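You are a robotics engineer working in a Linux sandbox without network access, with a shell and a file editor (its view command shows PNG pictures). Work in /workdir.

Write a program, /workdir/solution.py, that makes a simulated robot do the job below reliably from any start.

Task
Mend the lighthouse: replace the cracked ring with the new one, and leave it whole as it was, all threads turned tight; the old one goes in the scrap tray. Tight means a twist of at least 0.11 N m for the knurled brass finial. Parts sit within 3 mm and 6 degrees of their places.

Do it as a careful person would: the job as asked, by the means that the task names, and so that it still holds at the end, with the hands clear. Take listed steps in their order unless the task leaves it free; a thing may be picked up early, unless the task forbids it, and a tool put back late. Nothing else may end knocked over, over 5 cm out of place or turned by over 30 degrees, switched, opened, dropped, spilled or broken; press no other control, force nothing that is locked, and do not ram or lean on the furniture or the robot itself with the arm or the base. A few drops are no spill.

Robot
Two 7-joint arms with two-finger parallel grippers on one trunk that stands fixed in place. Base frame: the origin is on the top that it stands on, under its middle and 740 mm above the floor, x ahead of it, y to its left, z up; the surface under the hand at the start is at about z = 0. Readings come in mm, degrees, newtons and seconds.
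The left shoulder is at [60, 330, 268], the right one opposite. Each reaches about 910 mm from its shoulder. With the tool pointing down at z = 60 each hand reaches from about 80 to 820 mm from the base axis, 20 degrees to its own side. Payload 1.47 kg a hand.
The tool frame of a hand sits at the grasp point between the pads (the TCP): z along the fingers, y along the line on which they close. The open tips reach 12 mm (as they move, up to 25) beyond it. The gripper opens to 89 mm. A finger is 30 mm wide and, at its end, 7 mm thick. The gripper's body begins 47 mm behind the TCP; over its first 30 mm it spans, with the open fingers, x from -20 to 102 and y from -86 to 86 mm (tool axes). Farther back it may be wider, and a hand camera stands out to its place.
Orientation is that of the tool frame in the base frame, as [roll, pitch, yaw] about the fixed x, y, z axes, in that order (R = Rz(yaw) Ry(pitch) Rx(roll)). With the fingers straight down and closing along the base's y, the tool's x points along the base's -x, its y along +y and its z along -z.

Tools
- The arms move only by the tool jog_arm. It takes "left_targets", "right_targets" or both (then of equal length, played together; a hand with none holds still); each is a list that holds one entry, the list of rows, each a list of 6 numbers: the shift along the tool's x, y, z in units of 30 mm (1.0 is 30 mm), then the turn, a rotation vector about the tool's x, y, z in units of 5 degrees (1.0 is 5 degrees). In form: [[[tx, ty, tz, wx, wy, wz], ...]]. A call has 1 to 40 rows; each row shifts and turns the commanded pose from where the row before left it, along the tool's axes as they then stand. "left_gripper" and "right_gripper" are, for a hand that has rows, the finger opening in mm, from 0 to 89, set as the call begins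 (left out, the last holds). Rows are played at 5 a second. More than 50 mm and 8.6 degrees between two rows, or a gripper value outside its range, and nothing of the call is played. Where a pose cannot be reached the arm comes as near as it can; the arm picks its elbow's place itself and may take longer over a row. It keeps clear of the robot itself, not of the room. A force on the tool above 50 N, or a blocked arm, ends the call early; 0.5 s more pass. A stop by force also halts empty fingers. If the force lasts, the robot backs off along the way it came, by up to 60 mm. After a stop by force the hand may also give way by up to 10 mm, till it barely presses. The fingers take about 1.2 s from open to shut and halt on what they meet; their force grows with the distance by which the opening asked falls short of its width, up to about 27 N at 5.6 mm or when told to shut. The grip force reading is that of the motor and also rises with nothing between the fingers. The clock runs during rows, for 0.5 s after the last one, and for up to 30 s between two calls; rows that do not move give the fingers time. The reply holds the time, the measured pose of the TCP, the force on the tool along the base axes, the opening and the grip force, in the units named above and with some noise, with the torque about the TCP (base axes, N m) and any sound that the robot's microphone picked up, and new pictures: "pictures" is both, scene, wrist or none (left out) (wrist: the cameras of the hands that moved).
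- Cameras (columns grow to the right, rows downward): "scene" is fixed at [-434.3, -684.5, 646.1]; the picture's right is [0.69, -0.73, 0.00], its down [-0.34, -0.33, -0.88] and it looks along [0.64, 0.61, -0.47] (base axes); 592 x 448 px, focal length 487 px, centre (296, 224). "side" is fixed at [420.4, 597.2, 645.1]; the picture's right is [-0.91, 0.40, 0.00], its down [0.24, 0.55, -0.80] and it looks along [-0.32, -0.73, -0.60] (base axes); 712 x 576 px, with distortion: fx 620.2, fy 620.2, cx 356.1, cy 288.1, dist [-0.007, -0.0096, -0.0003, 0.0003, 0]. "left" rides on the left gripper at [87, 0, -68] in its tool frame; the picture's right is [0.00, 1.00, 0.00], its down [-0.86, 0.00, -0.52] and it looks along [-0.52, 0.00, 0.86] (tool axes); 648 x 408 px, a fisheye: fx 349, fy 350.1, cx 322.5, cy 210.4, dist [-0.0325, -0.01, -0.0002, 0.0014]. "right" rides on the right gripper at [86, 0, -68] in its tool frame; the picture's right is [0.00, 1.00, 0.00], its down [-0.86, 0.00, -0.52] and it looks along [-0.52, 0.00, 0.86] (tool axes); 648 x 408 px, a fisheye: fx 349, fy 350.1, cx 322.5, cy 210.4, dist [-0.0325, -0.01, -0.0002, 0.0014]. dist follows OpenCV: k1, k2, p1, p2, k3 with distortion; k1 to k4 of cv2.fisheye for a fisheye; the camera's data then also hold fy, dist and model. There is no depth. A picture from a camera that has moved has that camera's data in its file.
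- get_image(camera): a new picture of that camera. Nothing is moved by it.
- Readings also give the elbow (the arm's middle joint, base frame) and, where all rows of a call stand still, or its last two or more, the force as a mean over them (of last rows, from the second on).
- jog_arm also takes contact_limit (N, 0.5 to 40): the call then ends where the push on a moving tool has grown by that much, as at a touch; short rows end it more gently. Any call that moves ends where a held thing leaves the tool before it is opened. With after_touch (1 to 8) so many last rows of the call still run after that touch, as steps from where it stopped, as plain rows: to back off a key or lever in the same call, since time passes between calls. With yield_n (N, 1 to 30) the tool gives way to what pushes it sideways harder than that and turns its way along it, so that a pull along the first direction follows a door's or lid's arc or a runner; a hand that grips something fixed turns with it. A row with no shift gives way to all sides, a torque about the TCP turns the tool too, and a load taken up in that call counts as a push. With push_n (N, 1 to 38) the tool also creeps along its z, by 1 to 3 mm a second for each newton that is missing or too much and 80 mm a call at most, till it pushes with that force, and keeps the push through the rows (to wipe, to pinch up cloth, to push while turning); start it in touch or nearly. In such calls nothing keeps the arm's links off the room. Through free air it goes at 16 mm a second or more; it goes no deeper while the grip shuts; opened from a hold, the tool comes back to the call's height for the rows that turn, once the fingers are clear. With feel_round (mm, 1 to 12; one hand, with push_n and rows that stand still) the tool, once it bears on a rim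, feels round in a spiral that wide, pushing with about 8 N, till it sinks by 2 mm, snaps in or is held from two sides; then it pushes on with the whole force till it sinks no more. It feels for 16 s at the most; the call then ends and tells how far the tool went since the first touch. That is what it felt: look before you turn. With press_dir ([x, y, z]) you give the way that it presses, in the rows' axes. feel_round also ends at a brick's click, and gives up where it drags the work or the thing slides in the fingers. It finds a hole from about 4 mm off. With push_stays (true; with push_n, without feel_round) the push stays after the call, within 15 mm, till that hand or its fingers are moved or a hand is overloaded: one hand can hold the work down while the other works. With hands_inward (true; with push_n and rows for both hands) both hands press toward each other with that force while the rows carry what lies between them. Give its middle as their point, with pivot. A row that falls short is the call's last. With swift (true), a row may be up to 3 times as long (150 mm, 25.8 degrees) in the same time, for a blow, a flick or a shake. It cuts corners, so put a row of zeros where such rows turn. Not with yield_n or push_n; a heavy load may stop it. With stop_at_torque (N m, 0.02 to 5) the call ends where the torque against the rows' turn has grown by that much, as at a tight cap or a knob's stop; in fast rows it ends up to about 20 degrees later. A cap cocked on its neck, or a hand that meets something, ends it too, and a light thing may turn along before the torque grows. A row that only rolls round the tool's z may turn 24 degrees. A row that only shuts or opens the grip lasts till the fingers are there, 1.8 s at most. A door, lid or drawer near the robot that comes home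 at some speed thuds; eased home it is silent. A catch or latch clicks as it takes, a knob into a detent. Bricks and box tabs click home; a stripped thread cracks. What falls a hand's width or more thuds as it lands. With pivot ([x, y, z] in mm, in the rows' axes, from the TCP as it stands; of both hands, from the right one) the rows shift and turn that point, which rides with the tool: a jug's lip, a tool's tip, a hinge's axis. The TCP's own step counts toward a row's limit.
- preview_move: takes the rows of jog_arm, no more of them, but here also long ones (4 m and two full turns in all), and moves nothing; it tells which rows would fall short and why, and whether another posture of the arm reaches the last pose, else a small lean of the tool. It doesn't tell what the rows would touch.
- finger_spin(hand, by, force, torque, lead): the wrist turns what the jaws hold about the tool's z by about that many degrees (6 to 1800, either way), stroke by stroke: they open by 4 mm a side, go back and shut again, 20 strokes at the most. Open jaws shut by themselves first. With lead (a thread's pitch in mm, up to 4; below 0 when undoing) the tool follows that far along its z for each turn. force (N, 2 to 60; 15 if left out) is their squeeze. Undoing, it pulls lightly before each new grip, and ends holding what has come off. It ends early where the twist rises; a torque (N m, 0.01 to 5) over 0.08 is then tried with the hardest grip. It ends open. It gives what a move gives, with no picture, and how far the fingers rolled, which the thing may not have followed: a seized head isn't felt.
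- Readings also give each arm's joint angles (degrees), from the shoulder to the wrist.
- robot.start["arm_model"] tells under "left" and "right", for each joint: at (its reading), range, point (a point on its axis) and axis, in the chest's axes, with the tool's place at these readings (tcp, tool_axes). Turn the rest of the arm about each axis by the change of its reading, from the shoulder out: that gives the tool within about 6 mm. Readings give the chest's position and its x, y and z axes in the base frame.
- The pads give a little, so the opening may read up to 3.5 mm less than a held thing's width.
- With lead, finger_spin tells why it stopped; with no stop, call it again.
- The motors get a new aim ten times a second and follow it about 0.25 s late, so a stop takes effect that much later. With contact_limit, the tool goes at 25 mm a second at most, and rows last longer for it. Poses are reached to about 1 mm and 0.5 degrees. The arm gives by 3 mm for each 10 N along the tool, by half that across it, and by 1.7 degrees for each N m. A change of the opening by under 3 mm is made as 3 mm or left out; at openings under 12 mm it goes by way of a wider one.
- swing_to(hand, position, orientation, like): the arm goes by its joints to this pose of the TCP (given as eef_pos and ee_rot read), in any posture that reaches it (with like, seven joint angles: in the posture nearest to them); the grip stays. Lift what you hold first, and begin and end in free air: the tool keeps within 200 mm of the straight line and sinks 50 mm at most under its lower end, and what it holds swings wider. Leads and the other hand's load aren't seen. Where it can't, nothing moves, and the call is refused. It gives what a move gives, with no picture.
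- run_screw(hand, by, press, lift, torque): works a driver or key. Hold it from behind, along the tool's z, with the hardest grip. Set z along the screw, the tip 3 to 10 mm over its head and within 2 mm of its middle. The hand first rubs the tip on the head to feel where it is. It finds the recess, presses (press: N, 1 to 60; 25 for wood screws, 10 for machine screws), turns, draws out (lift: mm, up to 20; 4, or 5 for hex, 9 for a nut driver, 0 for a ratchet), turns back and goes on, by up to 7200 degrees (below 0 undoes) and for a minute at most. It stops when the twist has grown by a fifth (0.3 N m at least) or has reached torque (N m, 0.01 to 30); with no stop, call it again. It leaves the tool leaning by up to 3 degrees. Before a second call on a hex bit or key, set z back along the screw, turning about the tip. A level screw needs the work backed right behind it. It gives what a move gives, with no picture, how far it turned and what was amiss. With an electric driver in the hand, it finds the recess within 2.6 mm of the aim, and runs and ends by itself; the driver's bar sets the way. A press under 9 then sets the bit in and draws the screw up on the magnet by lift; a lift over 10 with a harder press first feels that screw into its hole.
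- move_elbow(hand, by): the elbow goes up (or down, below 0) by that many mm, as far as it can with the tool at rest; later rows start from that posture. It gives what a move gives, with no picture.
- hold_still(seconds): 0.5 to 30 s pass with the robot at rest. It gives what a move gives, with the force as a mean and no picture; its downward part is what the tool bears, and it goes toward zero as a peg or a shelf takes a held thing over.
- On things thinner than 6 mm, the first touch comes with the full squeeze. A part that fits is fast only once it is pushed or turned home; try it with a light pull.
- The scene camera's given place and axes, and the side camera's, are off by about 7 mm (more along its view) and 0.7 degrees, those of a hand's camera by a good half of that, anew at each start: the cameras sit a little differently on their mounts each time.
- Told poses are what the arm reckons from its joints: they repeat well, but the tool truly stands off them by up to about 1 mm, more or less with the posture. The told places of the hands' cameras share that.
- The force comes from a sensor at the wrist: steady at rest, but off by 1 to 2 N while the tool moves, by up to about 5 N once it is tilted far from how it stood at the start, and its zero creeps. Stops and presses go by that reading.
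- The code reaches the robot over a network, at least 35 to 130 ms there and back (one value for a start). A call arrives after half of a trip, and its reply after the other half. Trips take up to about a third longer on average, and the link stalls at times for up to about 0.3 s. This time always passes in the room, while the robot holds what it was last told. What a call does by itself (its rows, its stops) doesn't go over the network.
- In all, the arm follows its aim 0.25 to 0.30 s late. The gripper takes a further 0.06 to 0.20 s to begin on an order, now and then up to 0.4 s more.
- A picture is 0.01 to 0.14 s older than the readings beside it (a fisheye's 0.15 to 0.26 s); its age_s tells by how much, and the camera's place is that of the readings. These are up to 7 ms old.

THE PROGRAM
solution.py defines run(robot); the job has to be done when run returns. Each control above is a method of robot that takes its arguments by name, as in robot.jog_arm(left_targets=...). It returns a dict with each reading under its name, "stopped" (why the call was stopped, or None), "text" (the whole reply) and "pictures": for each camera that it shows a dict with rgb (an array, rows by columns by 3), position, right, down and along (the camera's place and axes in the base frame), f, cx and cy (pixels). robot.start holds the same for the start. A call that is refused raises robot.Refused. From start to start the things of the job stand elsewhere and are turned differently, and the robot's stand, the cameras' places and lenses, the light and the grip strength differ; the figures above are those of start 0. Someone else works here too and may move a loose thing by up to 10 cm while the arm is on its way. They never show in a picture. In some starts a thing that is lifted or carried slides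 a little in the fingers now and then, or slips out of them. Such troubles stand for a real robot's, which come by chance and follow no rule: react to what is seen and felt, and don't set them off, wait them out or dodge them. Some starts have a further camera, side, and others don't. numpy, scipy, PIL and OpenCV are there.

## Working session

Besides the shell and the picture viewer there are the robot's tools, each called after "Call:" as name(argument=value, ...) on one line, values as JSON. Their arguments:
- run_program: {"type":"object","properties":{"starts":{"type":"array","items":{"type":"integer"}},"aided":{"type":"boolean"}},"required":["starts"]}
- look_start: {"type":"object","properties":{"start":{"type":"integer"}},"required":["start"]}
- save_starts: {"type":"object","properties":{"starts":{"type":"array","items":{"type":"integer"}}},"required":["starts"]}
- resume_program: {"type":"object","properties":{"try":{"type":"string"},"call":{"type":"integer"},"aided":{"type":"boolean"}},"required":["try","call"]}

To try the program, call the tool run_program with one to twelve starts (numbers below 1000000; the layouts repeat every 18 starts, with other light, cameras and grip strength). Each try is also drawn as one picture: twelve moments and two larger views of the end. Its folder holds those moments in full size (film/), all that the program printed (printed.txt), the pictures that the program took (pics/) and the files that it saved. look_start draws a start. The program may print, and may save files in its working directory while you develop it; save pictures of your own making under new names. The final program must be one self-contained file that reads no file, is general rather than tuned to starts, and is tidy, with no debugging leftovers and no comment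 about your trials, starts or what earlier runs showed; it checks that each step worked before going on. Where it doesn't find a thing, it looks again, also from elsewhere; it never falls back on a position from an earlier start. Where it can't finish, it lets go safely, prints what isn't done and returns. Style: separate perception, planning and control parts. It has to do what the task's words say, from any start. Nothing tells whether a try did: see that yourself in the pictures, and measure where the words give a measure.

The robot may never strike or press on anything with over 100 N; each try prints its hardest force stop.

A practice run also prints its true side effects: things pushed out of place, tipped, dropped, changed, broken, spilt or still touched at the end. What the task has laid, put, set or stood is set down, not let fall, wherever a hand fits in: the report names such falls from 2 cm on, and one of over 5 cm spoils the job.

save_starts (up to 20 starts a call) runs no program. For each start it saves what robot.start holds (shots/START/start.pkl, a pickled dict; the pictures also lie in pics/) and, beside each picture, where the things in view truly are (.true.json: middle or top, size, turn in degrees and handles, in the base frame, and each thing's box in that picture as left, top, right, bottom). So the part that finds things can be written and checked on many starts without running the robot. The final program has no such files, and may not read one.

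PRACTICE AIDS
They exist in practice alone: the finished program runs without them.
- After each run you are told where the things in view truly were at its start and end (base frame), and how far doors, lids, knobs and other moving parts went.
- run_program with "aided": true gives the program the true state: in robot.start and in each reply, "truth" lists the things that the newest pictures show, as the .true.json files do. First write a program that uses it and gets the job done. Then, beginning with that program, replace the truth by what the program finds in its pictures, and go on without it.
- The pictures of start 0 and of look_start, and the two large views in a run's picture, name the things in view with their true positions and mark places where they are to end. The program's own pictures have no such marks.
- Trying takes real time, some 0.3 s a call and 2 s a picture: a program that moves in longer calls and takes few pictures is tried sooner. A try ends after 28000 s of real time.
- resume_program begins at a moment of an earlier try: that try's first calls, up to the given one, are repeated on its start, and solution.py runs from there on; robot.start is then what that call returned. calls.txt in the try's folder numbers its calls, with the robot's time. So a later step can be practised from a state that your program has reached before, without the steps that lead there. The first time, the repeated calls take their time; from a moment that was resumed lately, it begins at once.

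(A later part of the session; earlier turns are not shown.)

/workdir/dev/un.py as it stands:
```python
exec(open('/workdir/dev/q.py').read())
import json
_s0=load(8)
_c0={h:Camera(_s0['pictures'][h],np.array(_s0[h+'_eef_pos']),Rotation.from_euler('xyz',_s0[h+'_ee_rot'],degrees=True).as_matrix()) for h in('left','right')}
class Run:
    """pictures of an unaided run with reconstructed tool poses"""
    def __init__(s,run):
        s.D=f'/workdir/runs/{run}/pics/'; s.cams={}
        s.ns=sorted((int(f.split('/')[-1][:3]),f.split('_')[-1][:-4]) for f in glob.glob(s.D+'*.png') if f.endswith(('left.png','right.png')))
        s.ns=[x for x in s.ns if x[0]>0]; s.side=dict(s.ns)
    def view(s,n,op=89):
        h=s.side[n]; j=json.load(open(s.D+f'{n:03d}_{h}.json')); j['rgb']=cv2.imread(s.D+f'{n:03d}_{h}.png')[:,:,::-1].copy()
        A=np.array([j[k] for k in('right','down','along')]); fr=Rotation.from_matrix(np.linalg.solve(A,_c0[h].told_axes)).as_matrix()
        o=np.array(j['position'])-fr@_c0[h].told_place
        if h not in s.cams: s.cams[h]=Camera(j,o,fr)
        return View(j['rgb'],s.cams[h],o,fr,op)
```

Call:
run_program(starts=[249,250,251,252,253,254,255,256,257,258,259,260])

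```text
start 249: the program ran to its end; ended at 855 s after 416 calls; force stops 0; side effects: none; picture: runs/069_start249/film.png
truly, at the start (base frame, mm): new ring middle [140.0, 67.0, 15.0], turned -4.0 degrees; railed gallery middle [190.0, -100.0, 92.0], turned -90.0 degrees; lighthouse lantern middle [190.0, -100.0, 103.0], turned -90.0 degrees; lighthouse roof middle [190.0, -100.0, 127.0], turned -90.0 degrees; knurled brass finial middle [190.0, -100.0, 148.0], turned -90.0 degrees; cracked ring middle [190.0, -100.0, 67.0], turned -90.0 degrees; mayak scrap top [309.0, 123.0, 4.0], turned -57.0 degrees; leaflet middle [524.0, -293.0, 133.0], turned -94.0 degrees; scrap tray middle [309.0, 123.0, 13.0], turned -57.0 degrees; lighthouse rock middle [190.0, -100.0, 73.0], turned -90.0 degrees
truly, at the end (base frame, mm): new ring middle [190.0, -101.0, 67.0], turned 1.0 degrees; railed gallery middle [190.0, -101.0, 92.0], turned -90.0 degrees; lighthouse lantern middle [190.0, -100.0, 103.0], turned -89.0 degrees; lighthouse roof middle [190.0, -100.0, 127.0], turned -90.0 degrees; knurled brass finial middle [190.0, -100.0, 148.0], turned 74.0 degrees; cracked ring middle [308.0, 123.0, 19.0], turned -7.0 degrees; mayak scrap top [309.0, 123.0, 4.0], turned -57.0 degrees; leaflet middle [524.0, -293.0, 133.0], turned -94.0 degrees; glue bottle middle [595.0, 300.0, 60.0], turned -90.0 degrees; paint pot middle [585.0, 400.0, 26.0], turned -60.0 degrees
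Trying again: the new ring is not where it was.
The finial bore a twist of 0.15 N m.
The lighthouse is mended.

start 250: the program ran to its end; ended at 741 s after 409 calls; force stops 0; side effects: none; picture: runs/069_start250/film.png
truly, at the start (base frame, mm): new ring middle [285.0, 103.0, 15.0], turned -78.0 degrees; railed gallery middle [240.0, -50.0, 92.0], turned -90.0 degrees; lighthouse lantern middle [240.0, -50.0, 103.0], turned -90.0 degrees; lighthouse roof middle [240.0, -50.0, 127.0], turned -90.0 degrees; knurled brass finial middle [240.0, -50.0, 148.0], turned -90.0 degrees; cracked ring middle [240.0, -50.0, 67.0], turned -90.0 degrees; mayak scrap top [142.0, 134.0, 4.0], turned -81.0 degrees; leaflet middle [528.0, -284.0, 133.0], turned -95.0 degrees; lighthouse rock middle [240.0, -50.0, 73.0], turned -90.0 degrees; scrap tray middle [142.0, 134.0, 13.0], turned -81.0 degrees
truly, at the end (base frame, mm): new ring middle [240.0, -50.0, 67.0], turned -90.0 degrees; railed gallery middle [241.0, -50.0, 92.0], turned -90.0 degrees; lighthouse lantern middle [240.0, -49.0, 103.0], turned -91.0 degrees; lighthouse roof middle [240.0, -49.0, 127.0], turned -94.0 degrees; knurled brass finial middle [240.0, -50.0, 148.0], turned -94.0 degrees; cracked ring middle [142.0, 134.0, 19.0], turned -162.0 degrees; mayak scrap top [142.0, 134.0, 4.0], turned -81.0 degrees; leaflet middle [528.0, -284.0, 133.0], turned -95.0 degrees; glue bottle middle [645.0, 350.0, 60.0], turned -90.0 degrees
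Trying again: the new ring has left the fingers.
The finial bore a twist of 0.15 N m.
The lighthouse is mended.

start 251: the program ran to its end; ended at 735 s after 367 calls; force stops 0; side effects: none; picture: runs/069_start251/film.png
truly, at the start (base frame, mm): new ring middle [244.0, 77.0, 15.0], turned -56.0 degrees; railed gallery middle [240.0, -50.0, 92.0], turned -90.0 degrees; lighthouse lantern middle [240.0, -50.0, 103.0], turned -90.0 degrees; lighthouse roof middle [240.0, -50.0, 127.0], turned -90.0 degrees; knurled brass finial middle [240.0, -50.0, 148.0], turned -90.0 degrees; cracked ring middle [240.0, -50.0, 67.0], turned -90.0 degrees; mayak scrap top [220.0, 241.0, 4.0], turned -97.0 degrees; leaflet middle [462.0, -241.0, 133.0], turned -100.0 degrees; lighthouse rock middle [240.0, -50.0, 73.0], turned -90.0 degrees; scrap tray middle [220.0, 241.0, 13.0], turned -97.0 degrees; glue bottle middle [645.0, 350.0, 60.0], turned -90.0 degrees
truly, at the end (base frame, mm): new ring middle [240.0, -50.0, 67.0], turned -89.0 degrees; railed gallery middle [240.0, -51.0, 92.0], turned -90.0 degrees; lighthouse lantern middle [240.0, -51.0, 103.0], turned -91.0 degrees; lighthouse roof middle [240.0, -51.0, 127.0], turned -90.0 degrees; knurled brass finial middle [240.0, -50.0, 148.0], turned 83.0 degrees; cracked ring middle [220.0, 241.0, 19.0], turned -154.0 degrees; mayak scrap top [220.0, 241.0, 4.0], turned -97.0 degrees; leaflet middle [462.0, -241.0, 133.0], turned -100.0 degrees; glue bottle middle [645.0, 350.0, 60.0], turned -90.0 degrees; scrap tray middle [220.0, 241.0, 13.0], turned -97.0 degrees
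The finial bore a twist of 0.15 N m.
The lighthouse is mended.

start 252: the program ran to its end; ended at 835 s after 443 calls; force stops 0; side effects: none; picture: runs/069_start252/film.png
truly, at the start (base frame, mm): new ring middle [93.0, -13.0, 15.0], turned -164.0 degrees; railed gallery middle [140.0, -150.0, 92.0], turned -90.0 degrees; lighthouse lantern middle [140.0, -150.0, 103.0], turned -90.0 degrees; lighthouse roof middle [140.0, -150.0, 127.0], turned -90.0 degrees; knurled brass finial middle [140.0, -150.0, 148.0], turned -90.0 degrees; cracked ring middle [140.0, -150.0, 67.0], turned -90.0 degrees; mayak scrap top [106.0, 160.0, 4.0], turned -55.0 degrees; leaflet middle [464.0, -373.0, 133.0], turned -101.0 degrees; lighthouse rock middle [140.0, -150.0, 73.0], turned -90.0 degrees
truly, at the end (base frame, mm): new ring middle [141.0, -151.0, 67.0], turned -90.0 degrees; railed gallery middle [140.0, -150.0, 92.0], turned -89.0 degrees; lighthouse lantern middle [140.0, -150.0, 103.0], turned -88.0 degrees; lighthouse roof middle [140.0, -150.0, 127.0], turned -89.0 degrees; knurled brass finial middle [140.0, -151.0, 148.0], turned -40.0 degrees; cracked ring middle [106.0, 158.0, 19.0], turned 82.0 degrees; mayak scrap top [106.0, 160.0, 4.0], turned -55.0 degrees; leaflet middle [464.0, -373.0, 133.0], turned -101.0 degrees; paint pot middle [535.0, 350.0, 26.0], turned -60.0 degrees; glue bottle middle [545.0, 250.0, 60.0], turned -90.0 degrees
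The finial bore a twist of 0.15 N m.
The lighthouse is mended.

start 253: the program ran to its end; ended at 760 s after 416 calls; force stops 0; side effects: none; picture: runs/069_start253/film.png
truly, at the start (base frame, mm): new ring middle [136.0, -13.0, 15.0], turned -21.0 degrees; railed gallery middle [190.0, -100.0, 92.0], turned -90.0 degrees; lighthouse lantern middle [190.0, -100.0, 103.0], turned -90.0 degrees; lighthouse roof middle [190.0, -100.0, 127.0], turned -90.0 degrees; knurled brass finial middle [190.0, -100.0, 148.0], turned -90.0 degrees; cracked ring middle [190.0, -100.0, 67.0], turned -90.0 degrees; mayak scrap top [98.0, 125.0, 4.0], turned 166.0 degrees; leaflet middle [508.0, -251.0, 133.0], turned -99.0 degrees; lighthouse rock middle [190.0, -100.0, 73.0], turned -90.0 degrees
truly, at the end (base frame, mm): new ring middle [189.0, -99.0, 67.0], turned 0.0 degrees; railed gallery middle [190.0, -100.0, 92.0], turned -90.0 degrees; lighthouse lantern middle [190.0, -100.0, 103.0], turned -90.0 degrees; lighthouse roof middle [190.0, -100.0, 127.0], turned -85.0 degrees; knurled brass finial middle [190.0, -100.0, 148.0], turned 82.0 degrees; cracked ring middle [99.0, 125.0, 19.0], turned 154.0 degrees; mayak scrap top [98.0, 125.0, 4.0], turned 166.0 degrees; leaflet middle [508.0, -251.0, 133.0], turned -99.0 degrees; glue bottle middle [595.0, 300.0, 60.0], turned -90.0 degrees; paint pot middle [585.0, 400.0, 26.0], turned -60.0 degrees
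The finial bore a twist of 0.15 N m.
The lighthouse is mended.

start 254: the program ran to its end; ended at 705 s after 374 calls; force stops 0; side effects: none; picture: runs/069_start254/film.png
truly, at the start (base frame, mm): new ring middle [103.0, 112.0, 15.0], turned 68.0 degrees; railed gallery middle [219.0, 134.0, 92.0], turned 45.0 degrees; lighthouse lantern middle [219.0, 134.0, 103.0], turned 45.0 degrees; lighthouse roof middle [219.0, 134.0, 127.0], turned 45.0 degrees; knurled brass finial middle [219.0, 134.0, 148.0], turned 45.0 degrees; cracked ring middle [219.0, 134.0, 67.0], turned 45.0 degrees; mayak scrap top [107.0, -166.0, 4.0], turned 65.0 degrees; leaflet middle [378.0, 495.0, 133.0], turned 50.0 degrees; lighthouse rock middle [219.0, 134.0, 73.0], turned 45.0 degrees
truly, at the end (base frame, mm): new ring middle [220.0, 133.0, 67.0], turned 45.0 degrees; railed gallery middle [220.0, 133.0, 92.0], turned 45.0 degrees; lighthouse lantern middle [219.0, 133.0, 103.0], turned 45.0 degrees; lighthouse roof middle [219.0, 133.0, 127.0], turned 43.0 degrees; knurled brass finial middle [219.0, 133.0, 148.0], turned 40.0 degrees; cracked ring middle [108.0, -165.0, 19.0], turned 169.0 degrees; mayak scrap top [107.0, -166.0, 4.0], turned 65.0 degrees; leaflet middle [378.0, 495.0, 133.0], turned 50.0 degrees
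The finial bore a twist of 0.15 N m.
The lighthouse is mended.

start 255: the program ran to its end; ended at 797 s after 400 calls; force stops 0; side effects: none; picture: runs/069_start255/film.png
truly, at the start (base frame, mm): new ring middle [198.0, 76.0, 15.0], turned -116.0 degrees; railed gallery middle [240.0, -50.0, 92.0], turned -90.0 degrees; lighthouse lantern middle [240.0, -50.0, 103.0], turned -90.0 degrees; lighthouse roof middle [240.0, -50.0, 127.0], turned -90.0 degrees; knurled brass finial middle [240.0, -50.0, 148.0], turned -90.0 degrees; cracked ring middle [240.0, -50.0, 67.0], turned -90.0 degrees; mayak scrap top [194.0, 274.0, 4.0], turned -105.0 degrees; leaflet middle [468.0, -180.0, 133.0], turned -99.0 degrees; lighthouse rock middle [240.0, -50.0, 73.0], turned -90.0 degrees; scrap tray middle [194.0, 274.0, 13.0], turned -105.0 degrees
truly, at the end (base frame, mm): new ring middle [240.0, -50.0, 67.0], turned -180.0 degrees; railed gallery middle [240.0, -49.0, 92.0], turned -90.0 degrees; lighthouse lantern middle [240.0, -50.0, 103.0], turned -90.0 degrees; lighthouse roof middle [239.0, -51.0, 127.0], turned -92.0 degrees; knurled brass finial middle [240.0, -50.0, 148.0], turned 77.0 degrees; cracked ring middle [194.0, 274.0, 19.0], turned 50.0 degrees; mayak scrap top [194.0, 274.0, 4.0], turned -105.0 degrees; leaflet middle [468.0, -180.0, 133.0], turned -99.0 degrees; glue bottle middle [645.0, 350.0, 60.0], turned -90.0 degrees; paint pot middle [635.0, 450.0, 26.0], turned -60.0 degrees
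The finial bore a twist of 0.15 N m.
The lighthouse is mended.

start 256: the program ran to its end; ended at 781 s after 412 calls; force stops 0; side effects: none; picture: runs/069_start256/film.png
truly, at the start (base frame, mm): new ring middle [293.0, 54.0, 15.0], turned -179.0 degrees; railed gallery middle [240.0, -50.0, 92.0], turned -90.0 degrees; lighthouse lantern middle [240.0, -50.0, 103.0], turned -90.0 degrees; lighthouse roof middle [240.0, -50.0, 127.0], turned -90.0 degrees; knurled brass finial middle [240.0, -50.0, 148.0], turned -90.0 degrees; cracked ring middle [240.0, -50.0, 67.0], turned -90.0 degrees; mayak scrap top [154.0, 159.0, 4.0], turned -113.0 degrees; leaflet middle [508.0, -346.0, 133.0], turned -77.0 degrees; lighthouse rock middle [240.0, -50.0, 73.0], turned -90.0 degrees; scrap tray middle [154.0, 159.0, 13.0], turned -113.0 degrees
truly, at the end (base frame, mm): new ring middle [239.0, -50.0, 67.0], turned -90.0 degrees; railed gallery middle [240.0, -51.0, 92.0], turned -91.0 degrees; lighthouse lantern middle [240.0, -50.0, 103.0], turned -88.0 degrees; lighthouse roof middle [240.0, -50.0, 127.0], turned -91.0 degrees; knurled brass finial middle [240.0, -50.0, 148.0], turned -94.0 degrees; cracked ring middle [153.0, 159.0, 19.0], turned 172.0 degrees; mayak scrap top [154.0, 159.0, 4.0], turned -113.0 degrees; leaflet middle [508.0, -346.0, 133.0], turned -77.0 degrees; glue bottle middle [645.0, 350.0, 60.0], turned -90.0 degrees
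Trying again: the new ring has slid in the fingers.
The finial bore a twist of 0.15 N m.
The lighthouse is mended.

start 257: the program ran to its end; ended at 790 s after 429 calls; force stops 0; side effects: none; picture: runs/069_start257/film.png
truly, at the start (base frame, mm): new ring middle [246.0, 26.0, 15.0], turned 131.0 degrees; railed gallery middle [190.0, -100.0, 92.0], turned -90.0 degrees; lighthouse lantern middle [190.0, -100.0, 103.0], turned -90.0 degrees; lighthouse roof middle [190.0, -100.0, 127.0], turned -90.0 degrees; knurled brass finial middle [190.0, -100.0, 148.0], turned -90.0 degrees; cracked ring middle [190.0, -100.0, 67.0], turned -90.0 degrees; mayak scrap top [206.0, 245.0, 4.0], turned -118.0 degrees; leaflet middle [467.0, -394.0, 133.0], turned -90.0 degrees; lighthouse rock middle [190.0, -100.0, 73.0], turned -90.0 degrees; scrap tray middle [206.0, 245.0, 13.0], turned -118.0 degrees; glue bottle middle [595.0, 300.0, 60.0], turned -90.0 degrees
truly, at the end (base frame, mm): new ring middle [190.0, -100.0, 67.0], turned 180.0 degrees; railed gallery middle [190.0, -100.0, 92.0], turned -90.0 degrees; lighthouse lantern middle [190.0, -100.0, 103.0], turned -87.0 degrees; lighthouse roof middle [190.0, -100.0, 127.0], turned -85.0 degrees; knurled brass finial middle [190.0, -100.0, 148.0], turned 83.0 degrees; cracked ring middle [205.0, 245.0, 19.0], turned -176.0 degrees; mayak scrap top [206.0, 245.0, 4.0], turned -118.0 degrees; leaflet middle [467.0, -394.0, 133.0], turned -90.0 degrees; glue bottle middle [595.0, 300.0, 60.0], turned -90.0 degrees; paint pot middle [585.0, 400.0, 26.0], turned -60.0 degrees
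Trying again: the new ring has left the fingers.
Trying again: the gallery is not where it was.
The finial bore a twist of 0.15 N m.
The lighthouse is mended.

start 258: the program ran to its end; ended at 1036 s after 518 calls; force stops 0; side effects: none; picture: runs/069_start258/film.png
truly, at the start (base frame, mm): new ring middle [270.0, 378.0, 15.0], turned 126.0 degrees; railed gallery middle [240.0, 250.0, 92.0], turned -90.0 degrees; lighthouse lantern middle [240.0, 250.0, 103.0], turned -90.0 degrees; lighthouse roof middle [240.0, 250.0, 127.0], turned -90.0 degrees; knurled brass finial middle [240.0, 250.0, 148.0], turned -90.0 degrees; cracked ring middle [240.0, 250.0, 67.0], turned -90.0 degrees; mayak scrap top [210.0, 540.0, 4.0], turned -85.0 degrees; leaflet middle [467.0, -3.0, 133.0], turned -78.0 degrees; scrap tray middle [210.0, 540.0, 13.0], turned -85.0 degrees; glue bottle middle [645.0, 650.0, 60.0], turned -90.0 degrees; lighthouse rock middle [240.0, 250.0, 73.0], turned -90.0 degrees
truly, at the end (base frame, mm): new ring middle [240.0, 252.0, 67.0], turned 0.0 degrees; railed gallery middle [240.0, 252.0, 92.0], turned -88.0 degrees; lighthouse lantern middle [240.0, 252.0, 103.0], turned -91.0 degrees; lighthouse roof middle [239.0, 252.0, 127.0], turned -93.0 degrees; knurled brass finial middle [240.0, 251.0, 148.0], turned -79.0 degrees; cracked ring middle [210.0, 540.0, 19.0], turned -152.0 degrees; mayak scrap top [210.0, 540.0, 4.0], turned -85.0 degrees; scrap tray middle [210.0, 540.0, 13.0], turned -85.0 degrees
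Trying again: the roof has left the fingers.
Trying again: the gallery did not look seated.
The finial bore a twist of 0.15 N m.
The lighthouse is mended.

start 259: the program ran to its end; ended at 733 s after 394 calls; force stops 0; side effects: none; picture: runs/069_start259/film.png
truly, at the start (base frame, mm): new ring middle [232.0, 6.0, 15.0], turned -165.0 degrees; railed gallery middle [140.0, -50.0, 92.0], turned -90.0 degrees; lighthouse lantern middle [140.0, -50.0, 103.0], turned -90.0 degrees; lighthouse roof middle [140.0, -50.0, 127.0], turned -90.0 degrees; knurled brass finial middle [140.0, -50.0, 148.0], turned -90.0 degrees; cracked ring middle [140.0, -50.0, 67.0], turned -90.0 degrees; mayak scrap top [101.0, 191.0, 4.0], turned -96.0 degrees; leaflet middle [461.0, -195.0, 133.0], turned -94.0 degrees; glue bottle middle [545.0, 350.0, 60.0], turned -90.0 degrees; lighthouse rock middle [140.0, -50.0, 73.0], turned -90.0 degrees
truly, at the end (base frame, mm): new ring middle [140.0, -50.0, 67.0], turned 180.0 degrees; railed gallery middle [140.0, -51.0, 92.0], turned -90.0 degrees; lighthouse lantern middle [140.0, -49.0, 103.0], turned -90.0 degrees; lighthouse roof middle [139.0, -50.0, 127.0], turned -97.0 degrees; knurled brass finial middle [140.0, -50.0, 148.0], turned 79.0 degrees; cracked ring middle [101.0, 191.0, 19.0], turned -133.0 degrees; mayak scrap top [101.0, 191.0, 4.0], turned -96.0 degrees; leaflet middle [461.0, -195.0, 133.0], turned -94.0 degrees; glue bottle middle [545.0, 350.0, 60.0], turned -90.0 degrees; paint pot middle [535.0, 450.0, 26.0], turned -60.0 degrees
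Trying again: the roof has left the fingers.
The finial bore a twist of 0.15 N m.
The lighthouse is mended.

start 260: the program ran to its end; ended at 943 s after 507 calls; force stops 0; side effects: none; picture: runs/069_start260/film.png
truly, at the start (base frame, mm): new ring middle [184.0, 237.0, 15.0], turned -43.0 degrees; railed gallery middle [240.0, 150.0, 92.0], turned -90.0 degrees; lighthouse lantern middle [240.0, 150.0, 103.0], turned -90.0 degrees; lighthouse roof middle [240.0, 150.0, 127.0], turned -90.0 degrees; knurled brass finial middle [240.0, 150.0, 148.0], turned -90.0 degrees; cracked ring middle [240.0, 150.0, 67.0], turned -90.0 degrees; mayak scrap top [175.0, 476.0, 4.0], turned -85.0 degrees; leaflet middle [534.0, -88.0, 133.0], turned -98.0 degrees; lighthouse rock middle [240.0, 150.0, 73.0], turned -90.0 degrees; scrap tray middle [175.0, 476.0, 13.0], turned -85.0 degrees; glue bottle middle [645.0, 550.0, 60.0], turned -90.0 degrees
truly, at the end (base frame, mm): new ring middle [240.0, 150.0, 67.0], turned 96.0 degrees; railed gallery middle [241.0, 151.0, 92.0], turned -94.0 degrees; lighthouse lantern middle [239.0, 150.0, 103.0], turned -90.0 degrees; lighthouse roof middle [241.0, 150.0, 127.0], turned -90.0 degrees; knurled brass finial middle [240.0, 150.0, 148.0], turned 78.0 degrees; cracked ring middle [174.0, 477.0, 19.0], turned -76.0 degrees; mayak scrap top [175.0, 476.0, 4.0], turned -85.0 degrees; leaflet middle [534.0, -88.0, 133.0], turned -98.0 degrees
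Trying again: the new ring does not come down on its seat.
The finial bore a twist of 0.15 N m.
The lighthouse is mended.
```

View /workdir/runs/069_start260/film.png

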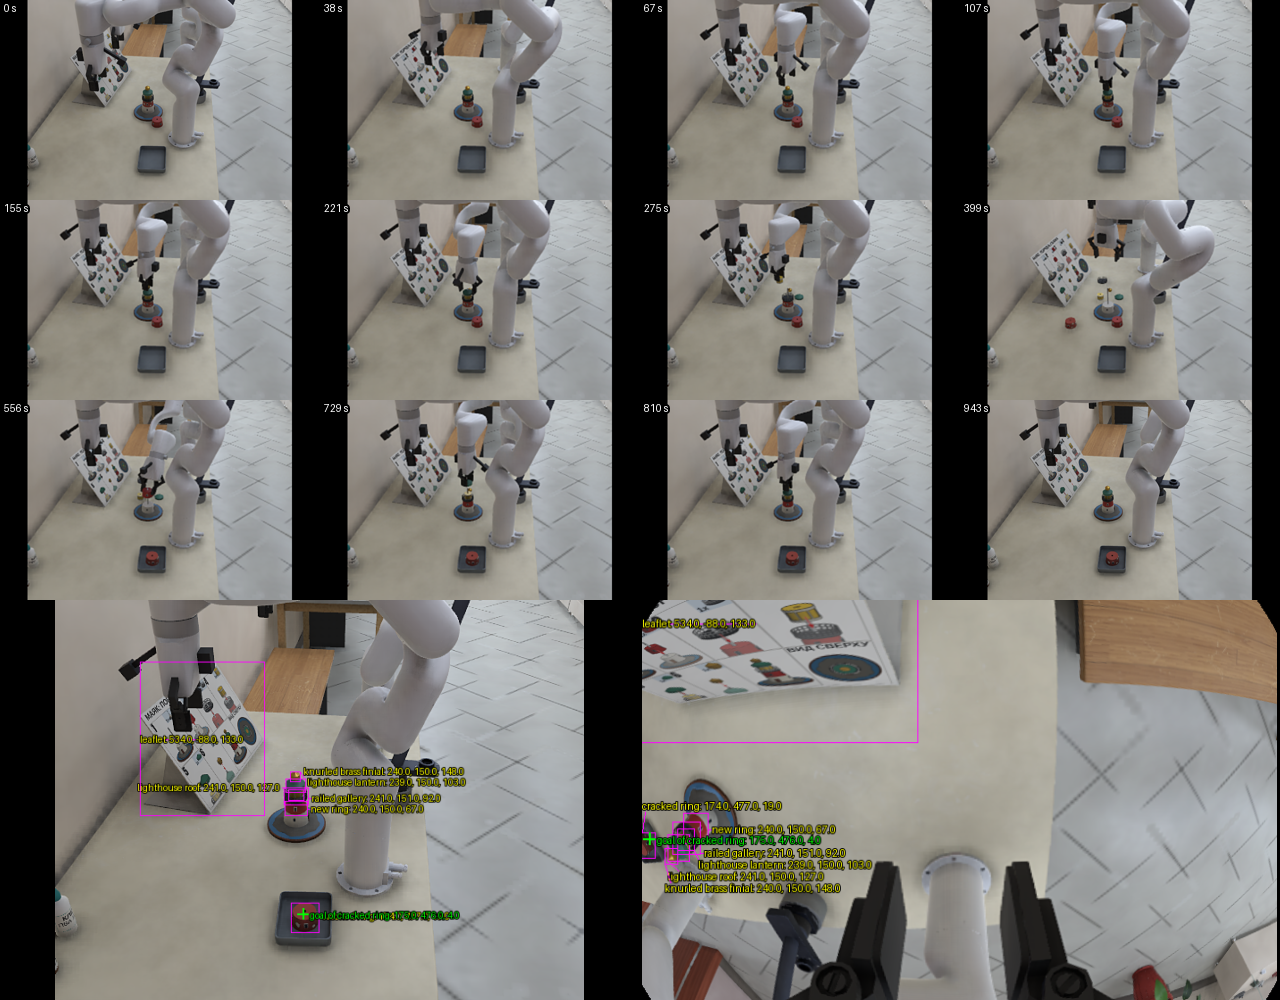

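```bash
cd /workdir && cat src/f_job.py
```

```text
# ======================================================================================
# Control: the job
# ======================================================================================

SEEN, SURE = 0.2, 0.55        # agreements: enough where a thing is expected, and where it is not
ATTEMPTS = 8                  # for each step
NUDGES = np.vstack([np.zeros((2, 3)), circle(1.0, n=4), circle(2.2, n=6), circle(4.0, n=10)])
WRINGING = ((0.09, 45), (0.125, 21), (0.15, 15), (0.15, 15))    # N m, and the turn within which each is due


class Job:
    """Does the steps in their order. Each step looks, acts and checks, and can be taken up again."""

    def __init__(self, robot):
        self.setbacks = (Trouble, robot.Refused, ValueError, cv2.error)     # the last two from fits to poor pictures
        self.arms = [Arm(robot, side) for side in SHOULDERS]
        self.scene = Scene()
        self.planner = Planner(self.scene, self.arms, self.can_do)
        self.window_yaw = None    # of the cracked ring as it sat
        self.reseated = []        # parts that were taken off again because they sat high or askew
        self.tight = False

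    def steps(self):
        scene = self.scene
        return [(self.survey,)] \
            + [(self.bring, part, 'table') for part in reversed(scene.upper)] \
            + [(self.bring, scene.old, 'tray')] \
            + [(self.bring, part, 'rod') for part in [scene.new] + scene.upper] \
            + [(self.tighten,), (self.check_scrap,)]

    def attempt(self, step, *arguments):
        for _ in range(ATTEMPTS):
            try:
                self.back_off()
                return step(*arguments)
            except self.setbacks as trouble:
                print(f'Trying again: {trouble}.')
        raise Trouble('a step failed too often')

    def unfinished(self):
        scene = self.scene
        wanted = [(scene.old, 'tray', 'in the scrap tray')] \
            + [(part, 'rod', 'on the lighthouse') for part in [scene.new] + scene.upper]
        return [f'the {part.name} is not {words}' for part, where, words in wanted if part.where != where] \
            + ([] if self.tight else ['the finial has not been tightened'])

    # ---- moving about

    def rest(self, arm):
        goal = self.planner.resting(arm)
        if np.linalg.norm(arm.origin - goal.point) > 10 or abs(arm.stance.az - goal.az) > 10:
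            routes = list(self.planner.routes(arm, goal))
            arm.go(next(filter(arm.reaches, routes), routes[0]))
            arm.lift_elbow()

    def make_way_for(self, arm):
        for other in self.arms:
            if other is not arm:
                self.rest(other)

    def can_do(self, visit):
        self.make_way_for(visit.arm)
        stances = self.planner.route(visit.arm, visit.ready) + visit.stances()[1:]
        return visit.arm.reaches(stances + [stances[-1].at_height(max(LOW_WAY, visit.ready.point[2]))])

    @contextmanager
    def trying(self, visit):
        """Remember the visit if it goes wrong, so that the planner looks for another way."""
        self.planner.failed.append(visit)
        yield
        self.planner.failed.pop()

    def travel(self, visit, opening=None):
        self.make_way_for(visit.arm)
        with self.trying(visit):
            visit.arm.go(self.planner.route(visit.arm, visit.ready), None if visit.arm.part else opening)
        visit.arm.lift_elbow()

    def back_off(self):
        """Bring a hand that is in among things back to free air; it lets go of what it has not taken.

        A flipped wrist is turned back as soon as its hand is empty.
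        """
        for arm in self.arms:
            if arm.way_out is not None:
                if arm.part is None:
                    arm.set_fingers(max(arm.opening + 12, 36))
                self.come_out(arm)
            if arm.part is None and flipped(arm.joints):
                arm.unflip(self.planner.resting(arm))

    def come_out(self, arm):
        if arm.part and gap(arm.origin, self.scene.rock.place) < 25:
            arm.relieve()
            if not arm.slide(arm.way_out.point[2], 5.0):
                raise Trouble(f'the {arm.part.name} does not come off the rod')
        elif arm.part:
            arm.go([arm.stance.at_height(arm.way_out.point[2])])
        else:
            arm.go([replace(arm.stance, point=arm.way_out.point)])
        arm.way_out = None

    # ---- looking

    def look(self, arm):
        """A new picture; the hold of a held part is read from it, and the part is then left out."""
        view = arm.look()
        if arm.part:
            hold, score = (fit_slid if arm.part.kind is FINIAL else fit_held)(view, arm.hold)
            if score > 0.3:
                arm.hold = hold
            view.hide(arm.part.shape, *arm.hold.pose(view.origin, view.frame))
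        elif arm.origin[2] > 150:
            self.scene.table.add(view)
        return view

    def locate(self, view, thing, reach=16.0):
        """Renew the place of a thing from a picture that should show it; returns how far it has moved."""
        yaws = thing.yaw + np.arange(-30, 31, 10) if thing.lean % 180 else None
        seen = fit_resting([view], thing.shape, thing.place, reach, thing.lean, yaws)
        moved = gap(seen.place, thing.place)
        if seen.score < (SEEN if moved < 3 else SURE):
            if cover(view, thing.shape, thing.place) > 0.7 or hidden(view.position, thing.place):
                return 0.0
            thing.where = 'lost'
            raise Trouble(f'the {thing.name} is not where it was')
        thing.place, thing.yaw = seen.place, seen.yaw
        return moved

    def find(self, thing, views=()):
        """Look from one place after another till two pictures from different sides agree on the thing."""
        around = [] if thing.place is None else [thing.place + 70 * heading(a) for a in (0, 120, 240)]
        spots = [(spot, []) for spot in around + [at((300, y), 0) for y in (0, 260, -260, 520, -520)]]
        views, hints = list(views), []
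        others = self.scene.blocks([thing] + ([] if thing.kind is None else [self.scene.tray]))
        rests = thing.kind.rests if thing.shaken else [0]
        for _ in range(16):
            while spots and not views:
                spot, eyes = spots.pop(0)
                visit = self.planner.lookout(self.arms, spot, HIGH_WAY, eyes=eyes)
                if visit:
                    self.travel(visit, 89)
                    views.append(self.look(visit.arm))
            if not views:
                break
            view, doubts = views.pop(0), []
            for seen in search(view, thing.shape, rests):
                if seen.score < SURE or hidden(view.position, seen.place, others):
                    continue
                eyes = [eye for place, eye in hints if gap(seen.place, place) < 35]
                if any(parallax(seen.place, view.position, eye) > 10 for eye in eyes):
                    thing.where = 'tray' if self.scene.in_tray(seen.place) else 'table'
                    thing.place = at(seen.place, TRAY_FLOOR if thing.where == 'tray' else 0)
                    thing.yaw, thing.lean = seen.yaw, seen.lean
                    return
                hints.append((seen.place, view.position))
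                doubts.append((seen.place, eyes + [view.position]))
            spots = doubts + spots
        raise Trouble(f'the {thing.name} is nowhere to be seen')

    def find_on_rod(self, part):
        """Whether a part that went missing over the rod has slid down it."""
        rock = self.scene.rock
        if part.kind is None or part.place is None or gap(part.place, rock.place) > 25:
            return False
        for view in self.close_views(self.arms, rock.place, 200, 2):
            self.locate(view, rock)
            if fit_on_rod(view, part.shape, rock.place, part.kind.seat).score > 0.35:
                part.where, part.shaken = 'rod', False
                return True
        return False

    def close_views(self, arms, place, z, count):
        """Pictures of a place from one side after another."""
        eyes = []
        while len(eyes) < count:
            visit = self.planner.lookout(arms, place, z, (35, 70), eyes)
            if visit is None:
                return
            self.travel(visit, 89)
            eyes.append(visit.eye)
            yield self.look(visit.arm)

    def inspect(self, part):
        """See which way up a part lies that may have tipped over."""
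        visit = self.planner.lookout(self.arms, part.place, 120, (35, 70))
        if visit is None:
            raise Trouble(f'no hand gets near the {part.name}')
        self.calibrate(visit.arm)
        views = list(self.close_views([visit.arm], part.place, 120, 3))
        seen = fit_fallen(views, part.kind, part.place) if views else None
        if seen is None or seen.score < SEEN:
            part.where = 'lost'
            self.scene.shunned.append(Block(part.place, 20, 30))
            raise Trouble(f'the {part.name} does not show from close by')
        part.place, part.yaw, part.lean, part.shaken = seen.place, seen.yaw, seen.lean, bool(seen.lean)

    def recover(self, thing):
        if not self.find_on_rod(thing):
            self.find(thing)
            if thing.shaken:
                self.inspect(thing)

    def survey(self):
        """Bring both hands to rest and find the lighthouse, the tray and the new ring."""
        scene = self.scene
        leftward = sum(arm.origin[1] for arm in self.arms) > 0
        for arm in self.arms if leftward else self.arms[::-1]:
            self.rest(arm)
        views = [self.look(arm) for arm in self.arms]
        for thing in (scene.rock, scene.tray, scene.new):
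            if thing.where == 'lost':
                self.find(thing, views)
        visit = self.planner.lookout(self.arms, scene.rock.place, HIGH_WAY)
        if visit:
            self.travel(visit)
            self.locate(self.look(visit.arm), scene.rock, 30)

    def calibrate(self, arm):
        """Find how the hand's camera sits on its mount, from pictures of the lighthouse from all sides."""
        if arm.camera.calibrated:
            return
        rock, visit = self.scene.rock, self.planner.sweep([arm], +1)
        first = visit.ready.at_height(200)
        stops = [self.planner.lookout([arm], rock.place, z, (aside,)) for z, aside in ((310, 0), (200, 100))] \
            + [replace(visit, ready=replace(first, az=first.az + share * visit.sweep)) for share in (0, 1, 0.5)]
        views = []
        for stop in filter(None, stops):
            self.travel(stop, 89)
            views.append(self.look(arm))
        stack = [part.kind for part in self.scene.stack()]
        rock.where = 'lost'       # it is searched for anew if the pictures do not bear it out
        rock.place = calibrate(views, rock.place, stack[-2:] if FINIAL in stack else stack[-1:])
        rock.where = 'table'

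    def read_windows(self, ring):
        """The yaw of a ring's windows, from as many sides as it takes to be sure."""
        votes, on_rod = np.zeros(90), ring.where == 'rod'
        for view in self.close_views(self.arms, self.scene.place_of(ring), 185 if on_rod else 130, 4):
            self.locate(view, self.scene.rock if on_rod else ring)
            votes += window_votes(view, self.scene.place_of(ring))
            if window_yaw(votes) is not None:
                return window_yaw(votes)
        print(f'The windows of the {ring.name} could not be made out.')
        return 0.0

    # ---- taking and putting

    def holding(self):
        """The arm that holds a part, or None."""
        return next((arm for arm in self.arms if arm.part), None)

    def bring(self, part, where):
        """Get a part onto the table, into the tray or onto the rod, from wherever it is."""
        scene = self.scene
        for _ in range(16):
            if part.where == where:
                return
            self.back_off()
            arm = self.holding()
            lost = [thing for thing in [scene.rock, scene.tray] + scene.parts if thing.where == 'lost']
            if arm and (arm.part is not part or where == 'table'):
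                self.deliver(arm, 'table')
            elif lost:
                self.recover(lost[0])
            elif arm:
                self.deliver(arm, where)
            elif not self.fetch(part, where):
                self.make_room(part)
        raise Trouble(f'the {part.name} has not got to its place')

    def make_room(self, part):
        """Move away one of the loose parts that keep the fingers from this one, which may have leant on it."""
        if not any(self.fetch(other, 'table') for other in self.scene.neighbours(part)):
            raise Trouble(f'no hand can get at the {part.name}')
        self.deliver(self.holding(), 'table')
        if part.shaken:
            self.inspect(part)

    def fetch(self, part, where):
        """Take a part that is to go there; tells whether a hand could get at it."""
        scene = self.scene
        if part is scene.old and self.window_yaw is None:
            self.window_yaw = self.read_windows(part)
        visit, relaying = self.planner.pick(part, where)
        if visit and part is scene.new and where == 'rod' and not relaying:
            part.twist = self.read_windows(part) - self.window_yaw
            visit, relaying = self.planner.pick(part, where)
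        if visit is None:
            return False
        self.calibrate(visit.arm)
        visit.arm.relaying = relaying
        with self.trying(visit):
            self.take(visit, part)
        return True

    def deliver(self, arm, where):
        """Put the held part there, or else on the table to be taken anew."""
        part = arm.part
        visit = None if where == 'table' or arm.relaying else self.planner.put(arm, part, where)
        if visit is None:
            part.relays += where != 'table'
            visit, where = self.planner.park(arm, part, for_both=where != 'table'), 'table'
        with self.trying(visit):
            if where == 'rod':
                self.thread_on(visit)
            else:
                self.set_down(visit, where)

    def sight(self, view, part):
        """Where a part that is about to be taken stands. Glare may hide one on the rod; the fingers will tell."""
        self.locate(view, self.scene.rock if part.where == 'rod' else part)
        place = self.scene.place_of(part)
        if part.where == 'rod':
            seen = fit_on_rod(view, part.shape, self.scene.rock.place, part.kind.seat)
            if seen.score > SEEN and seen.place[2] > part.kind.seat + 1.5:
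                place = at(place, seen.place[2])
        yaw = bar_yaw(view, part.kind.bars, place) if part.kind.bars and not part.lean else None
        if yaw is not None:
            part.note_bars(yaw)
        return place

    def missed(self, part):
        """Note that a part is not where or not as the fingers expected it."""
        part.where, part.place, part.shaken = 'lost', at(self.scene.place_of(part), 0), True
        return Trouble(f'the fingers missed the {part.name}')

    def take(self, visit, part):
        """Go down round a part, grip it and lift it clear."""
        arm, kind = visit.arm, part.kind
        self.travel(visit, kind.width + kind.spare)
        place = self.sight(self.look(arm), part)
        if gap(place, visit.place) > 25:
            raise Trouble(f'the {part.name} has been moved')
        visit = make_visit(arm, place, part.where, visit.hold, visit.goal.az, visit.sweep)
        self.go_in(visit)
        if part.where != 'rod':
            self.locate(self.look(arm), part, 8)
            place = part.place
        if visit.sweep:
            hold = self.unscrew(visit)
        else:
            arm.trim(visit.hold.stance(place, visit.goal.az))
            hold = visit.hold.taken(place, arm.origin, arm.frame)
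            if not arm.shut_on(kind):
                raise self.missed(part)
        arm.part, arm.hold, arm.taken_at = part, hold, arm.stance.az
        part.where, part.lean = 'hand', 0.0
        self.come_out(arm)

    @staticmethod
    def go_in(visit):
        """From ready to the goal, slowly wherever the hand may touch something."""
        arm = visit.arm
        arm.trim(visit.ready, 2.0)
        arm.way_out = visit.ready
        if arm.feel(visit.goal) and arm.origin[2] > visit.goal.point[2] + 2.5:
            raise Trouble('the hand touched something on its way down')

    def let_go(self, arm, where, wider):
        arm.set_fingers(arm.part_with(where).kind.width + wider)
        self.come_out(arm)

    def set_down(self, visit, where):
        """Stand the held part on the table or in the tray."""
        arm, part, scene, place = visit.arm, visit.arm.part, self.scene, visit.place
        self.travel(visit)
        view = self.look(arm)
        if where == 'tray':
            if self.locate(view, scene.tray, 24) > 30:
                raise Trouble('the tray has been moved')
            place = at(scene.tray.place, TRAY_FLOOR)
        elif shows_something(view, place, 50):
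            scene.shunned.append(Block(place, 30, 30))
            raise Trouble('the spot on the table is taken')
        visit = make_visit(arm, place, where, arm.hold, visit.goal.az)
        self.go_in(replace(visit, goal=visit.goal.shifted((15 if part.shaken else 7) * UP)))
        if not arm.feel(visit.goal.shifted(-8 * UP), 1.2, 2.5):
            raise Trouble(f'the {part.name} met nothing to stand on')
        arm.relieve()
        self.let_go(arm, where, 11 if where == 'tray' else 16)
        if part.shaken:
            part.where = 'lost'
        else:
            self.locate(self.look(arm), part)

    def thread_on(self, visit):
        """Lower the held part over the rod onto its seat; the finial is started on its thread."""
        arm, part = visit.arm, visit.arm.part
        self.travel(visit)
        if not any(self.enter(visit, nudge) for nudge in NUDGES):
            arm.relaying = True
            raise Trouble(f'the {part.name} does not go onto the rod')
        if visit.sweep:
            self.catch_thread(visit)
            return
        seated = arm.height_for(part.kind.seat)
        if arm.slide(seated - 6, 1.2, 6.0) or arm.origin[2] > seated + 4:
            raise Trouble(f'the {part.name} does not come down on its seat')
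        self.let_go(arm, 'rod', part.kind.spare)
        high = self.sight(self.look(arm), part)[2] > part.kind.seat + 3
        if (high or abs(wrap(part.twist, part.kind.period)) > 5.5) and part not in self.reseated:
            self.reseated.append(part)
            self.fetch(part, 'rod')
            raise Trouble(f'the {part.name} did not look seated')

    def enter(self, visit, nudge):
        """Try to get the held part over the rod, this far beside the aim; tells whether it went on."""
        arm, part = visit.arm, visit.arm.part
        if not nudge.any():
            self.aim(arm, part, visit.goal.az)
        above = arm.hold.stance(at(self.scene.rock.place + nudge, ROD_TOP + 5), visit.goal.az)
        arm.way_out = above.shifted(19 * UP)
        arm.trim(above)
        arm.slide(arm.height_for(ROD_TOP - 12), 1.2, 4.0)
        depth = arm.height_for(ROD_TOP) - arm.origin[2]
        if visit.sweep:
            entered = depth > 1.5
        else:
            entered = depth > 8 and arm.slide(arm.height_for(part.kind.seat + 7), 5.0)
        if not entered:
            self.come_out(arm)
        return entered

    def aim(self, arm, part, az):
        """Hover over the rod till a picture shows the held part upright above it."""
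        for _ in range(3):
            self.locate(self.look(arm), self.scene.rock)
            if arm.relaying:
                raise Trouble(f'the {part.name} has slid in the fingers')
            ready = make_visit(arm, self.scene.seat(part), 'rod', arm.hold, az).ready
            if gap(ready.point, arm.origin) < 4 and abs(ready.tilt - arm.stance.tilt) < 3:
                return
            arm.go([ready])

    def check_scrap(self):
        """See that the cracked ring still lies in the tray."""
        scene = self.scene
        self.bring(scene.old, 'tray')
        visit = self.planner.lookout(self.arms, scene.tray.place, LOW_WAY)
        if visit:
            self.travel(visit, 89)
            view = self.look(visit.arm)
            if min(cover(view, thing.shape, thing.place) for thing in (scene.tray, scene.old)) < 0.4:
                scene.tray.where = scene.old.where = 'lost'
                raise Trouble('the tray or the cracked ring has been moved')

    # ---- the finial

    def roll_back(self, arm, goal):
        """Let go of the finial and bring the open hand round to where the next stroke begins."""
        if arm.opening < FINIAL.width + 8 or abs(goal.az - arm.stance.az) > 3:
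            rise = goal.point[2] - arm.origin[2] + arm.push[2] / PUSH_STIFFNESS
            arm.roll(goal.az - arm.stance.az, rise, FINIAL.width + 12)
        arm.trim(goal, 1.1)

    def stroke(self, arm, angle, **settings):
        """Grip the finial and turn it, never pulling, which would turn the lighthouse along.

        Tells whether a stop ended the turn.
        """
        stopped = arm.roll(angle, min(0.0, THREAD_PITCH * angle / 360), 0, **settings)
        if not arm.grips(FINIAL):
            arm.set_fingers(0)
        if not arm.grips(FINIAL):
            raise self.missed(self.scene.finial)
        return stopped

    @staticmethod
    def centred(arm, goal):
        """A hand that turns off the rod's axis is pulled aside by twice its error; this makes up for it."""
        pulled = np.hypot(*arm.push[:2]) > 1.5
        return goal.shifted(at(arm.origin - goal.point, 0) / 2) if pulled else goal

    @staticmethod
    def comes_off(arm):
        """Pull lightly at the gripped finial; tells whether it came up."""
        return arm.slide(arm.origin[2] + 7, 1.0, 4.0)

    def unscrew(self, visit):
        """Undo the finial stroke by stroke till it can be lifted; returns its hold."""
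        arm, goal = visit.arm, visit.goal
        lead = THREAD_PITCH * visit.sweep / 360
        for z in visit.place[2] + np.arange(0, 9.5, lead):
            self.roll_back(arm, goal.at_height(min(z, THREAD_START) + FINIAL.grip[1]))
            self.stroke(arm, visit.sweep)
            goal = self.centred(arm, goal)
            if z + lead > THREAD_START - 0.1:
                arm.set_fingers(FINIAL.squeeze)
                arm.relieve()
                hold = visit.hold.taken(at(goal.point, THREAD_START), arm.origin, arm.frame)
                if self.comes_off(arm):
                    return hold
        raise Trouble('the finial does not come off')

    def catch_thread(self, visit):
        """Give the held finial its first turn, and let go only if it then withstands a light pull."""
        arm = visit.arm
        arm.roll(visit.sweep, THREAD_PITCH * visit.sweep / 360, stop_at_torque=0.1)
        if self.comes_off(arm):
            arm.relaying = True
            raise Trouble('the finial has not caught its thread')
        self.let_go(arm, 'rod', 13)

    def tighten(self):
        """Run the finial down its thread till it bears, then turn it tight."""
        scene, finial = self.scene, self.scene.finial
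        self.bring(finial, 'rod')
        if scene.rock.where == 'lost':
            self.find(scene.rock)
        visit = self.planner.sweep([arm for arm in self.arms if arm.camera.calibrated], -1)
        arm = visit.arm
        self.travel(visit, FINIAL.width + 12)
        self.sight(self.look(arm), finial)
        visit = make_visit(arm, scene.seat(finial) - UP, 'rod', visit.hold, visit.goal.az, visit.sweep)
        self.go_in(visit)
        goal, twist, turns = visit.goal, 0.0, 0.0
        while turns < 8 and not twist:
            self.roll_back(arm, goal)
            bears = self.stroke(arm, visit.sweep, stop_at_torque=0.06)
            turns += max(goal.az - arm.stance.az, 45) / 360
            if bears:
                twist = self.wring(arm, goal)
            else:
                goal = self.centred(arm, goal)
        arm.set_fingers(FINIAL.width + 12)
        self.come_out(arm)
        if self.sight(self.look(arm), finial)[2] > FINIAL.seat + 2.5:
            raise Trouble('the finial has not come down on the roof')
        if twist <= TIGHT:
            raise Trouble('the finial does not get tight')
        print(f'The finial bore a twist of {twist} N m.')
        self.tight = True

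    def wring(self, arm, goal):
        """Turn the finial on slowly against rising torques; returns the greatest that it bore."""
        borne = 0.0
        for torque, angle in WRINGING:
            self.roll_back(arm, goal)
            if not self.stroke(arm, -angle, step=1.5, stop_at_torque=torque):
                return borne
            borne = torque
        # The hand springs back after a stop, so the last turn has none.
        self.roll_back(arm, goal)
        self.stroke(arm, -10, step=2.5)
        return borne

    def wind_up(self):
        """Set down whatever a hand still holds and bring both hands clear."""
        for arm in self.arms:
            try:
                if arm.part and arm.way_out and gap(arm.origin, self.scene.rock.place) < 25:
                    self.let_go(arm, 'rod', arm.part.kind.spare)
                if arm.part:
                    self.attempt(self.bring, arm.part, 'table')
                self.attempt(self.rest, arm)
            except self.setbacks as trouble:
                print(f'The {arm.side} hand could not be brought to rest: {trouble}.')


def run(robot):
    job = Job(robot)
    try:
        for step in job.steps():
            job.attempt(*step)
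    except Trouble as trouble:
        print(f'Giving up: {trouble}.')
    job.wind_up()
    missing = job.unfinished()
    print('Not done: ' + '; '.join(missing) + '.' if missing else 'The lighthouse is mended.')
```

```bash
cd /workdir && cat dev/q66.py; ls runs/069_start260 runs/069_start260/pics | head -90; sed -n 1,5p runs/069_start260/calls.txt | cut -c1-200
```

```text
exec(open('/workdir/dev/un.py').read())
R=Run(sys.argv[1])
for n,h in R.ns:
    if n<int(sys.argv[2]): continue
    j=json.load(open(R.D+f'{n:03d}_{h}.json'))
    A=np.array([j[k] for k in('right','down','along')]); fr=Rotation.from_matrix(np.linalg.solve(A,_c0[h].told_axes)).as_matrix()
    o=np.array(j['position'])-fr@_c0[h].told_place
    az=azimuth(np.cross(UP,fr[:,1])); tilt=np.degrees(np.arctan2(-fr[:,2]@heading(az),-fr[2,2]))
    print(n,h[0],j.get('time_s',j.get('t')),o.round(),f'roll {wrap(az-azimuth(o-SHOULDERS[h])):.0f} tilt {tilt:.0f}')
runs/069_start260:
calls.txt
film
film.png
pics
printed.txt
solution.py

runs/069_start260/pics:
000_left.json
000_left.png
000_right.json
000_right.png
000_scene.json
000_scene.png
000_side.json
000_side.png
008_left.json
008_left.png
010_right.json
010_right.png
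016_left.json
016_left.png
022_left.json
022_left.png
027_left.json
027_left.png
031_left.json
031_left.png
037_left.json
037_left.png
048_right.json
048_right.png
052_right.json
052_right.png
055_right.json
055_right.png
059_right.json
059_right.png
063_right.json
063_right.png
067_right.json
067_right.png
126_right.json
126_right.png
134_right.json
134_right.png
139_right.json
139_right.png
152_right.json
152_right.png
160_right.json
160_right.png
164_right.json
164_right.png
175_right.json
175_right.png
184_right.json
184_right.png
189_right.json
189_right.png
199_right.json
199_right.png
207_right.json
207_right.png
212_right.json
212_right.png
220_right.json
220_right.png
229_right.json
229_right.png
237_right.json
237_right.png
249_left.json
249_left.png
253_left.json
253_left.png
256_left.json
256_left.png
260_left.json
260_left.png
264_left.json
264_left.png
267_left.json
267_left.png
271_left.json
271_left.png
278_left.json
278_left.png
288_left.json
1 0.2 s preview_move
2 6.0 s jog_arm
3 6.2 s preview_move
4 12.2 s jog_arm
5 13.3 s hold_still
```

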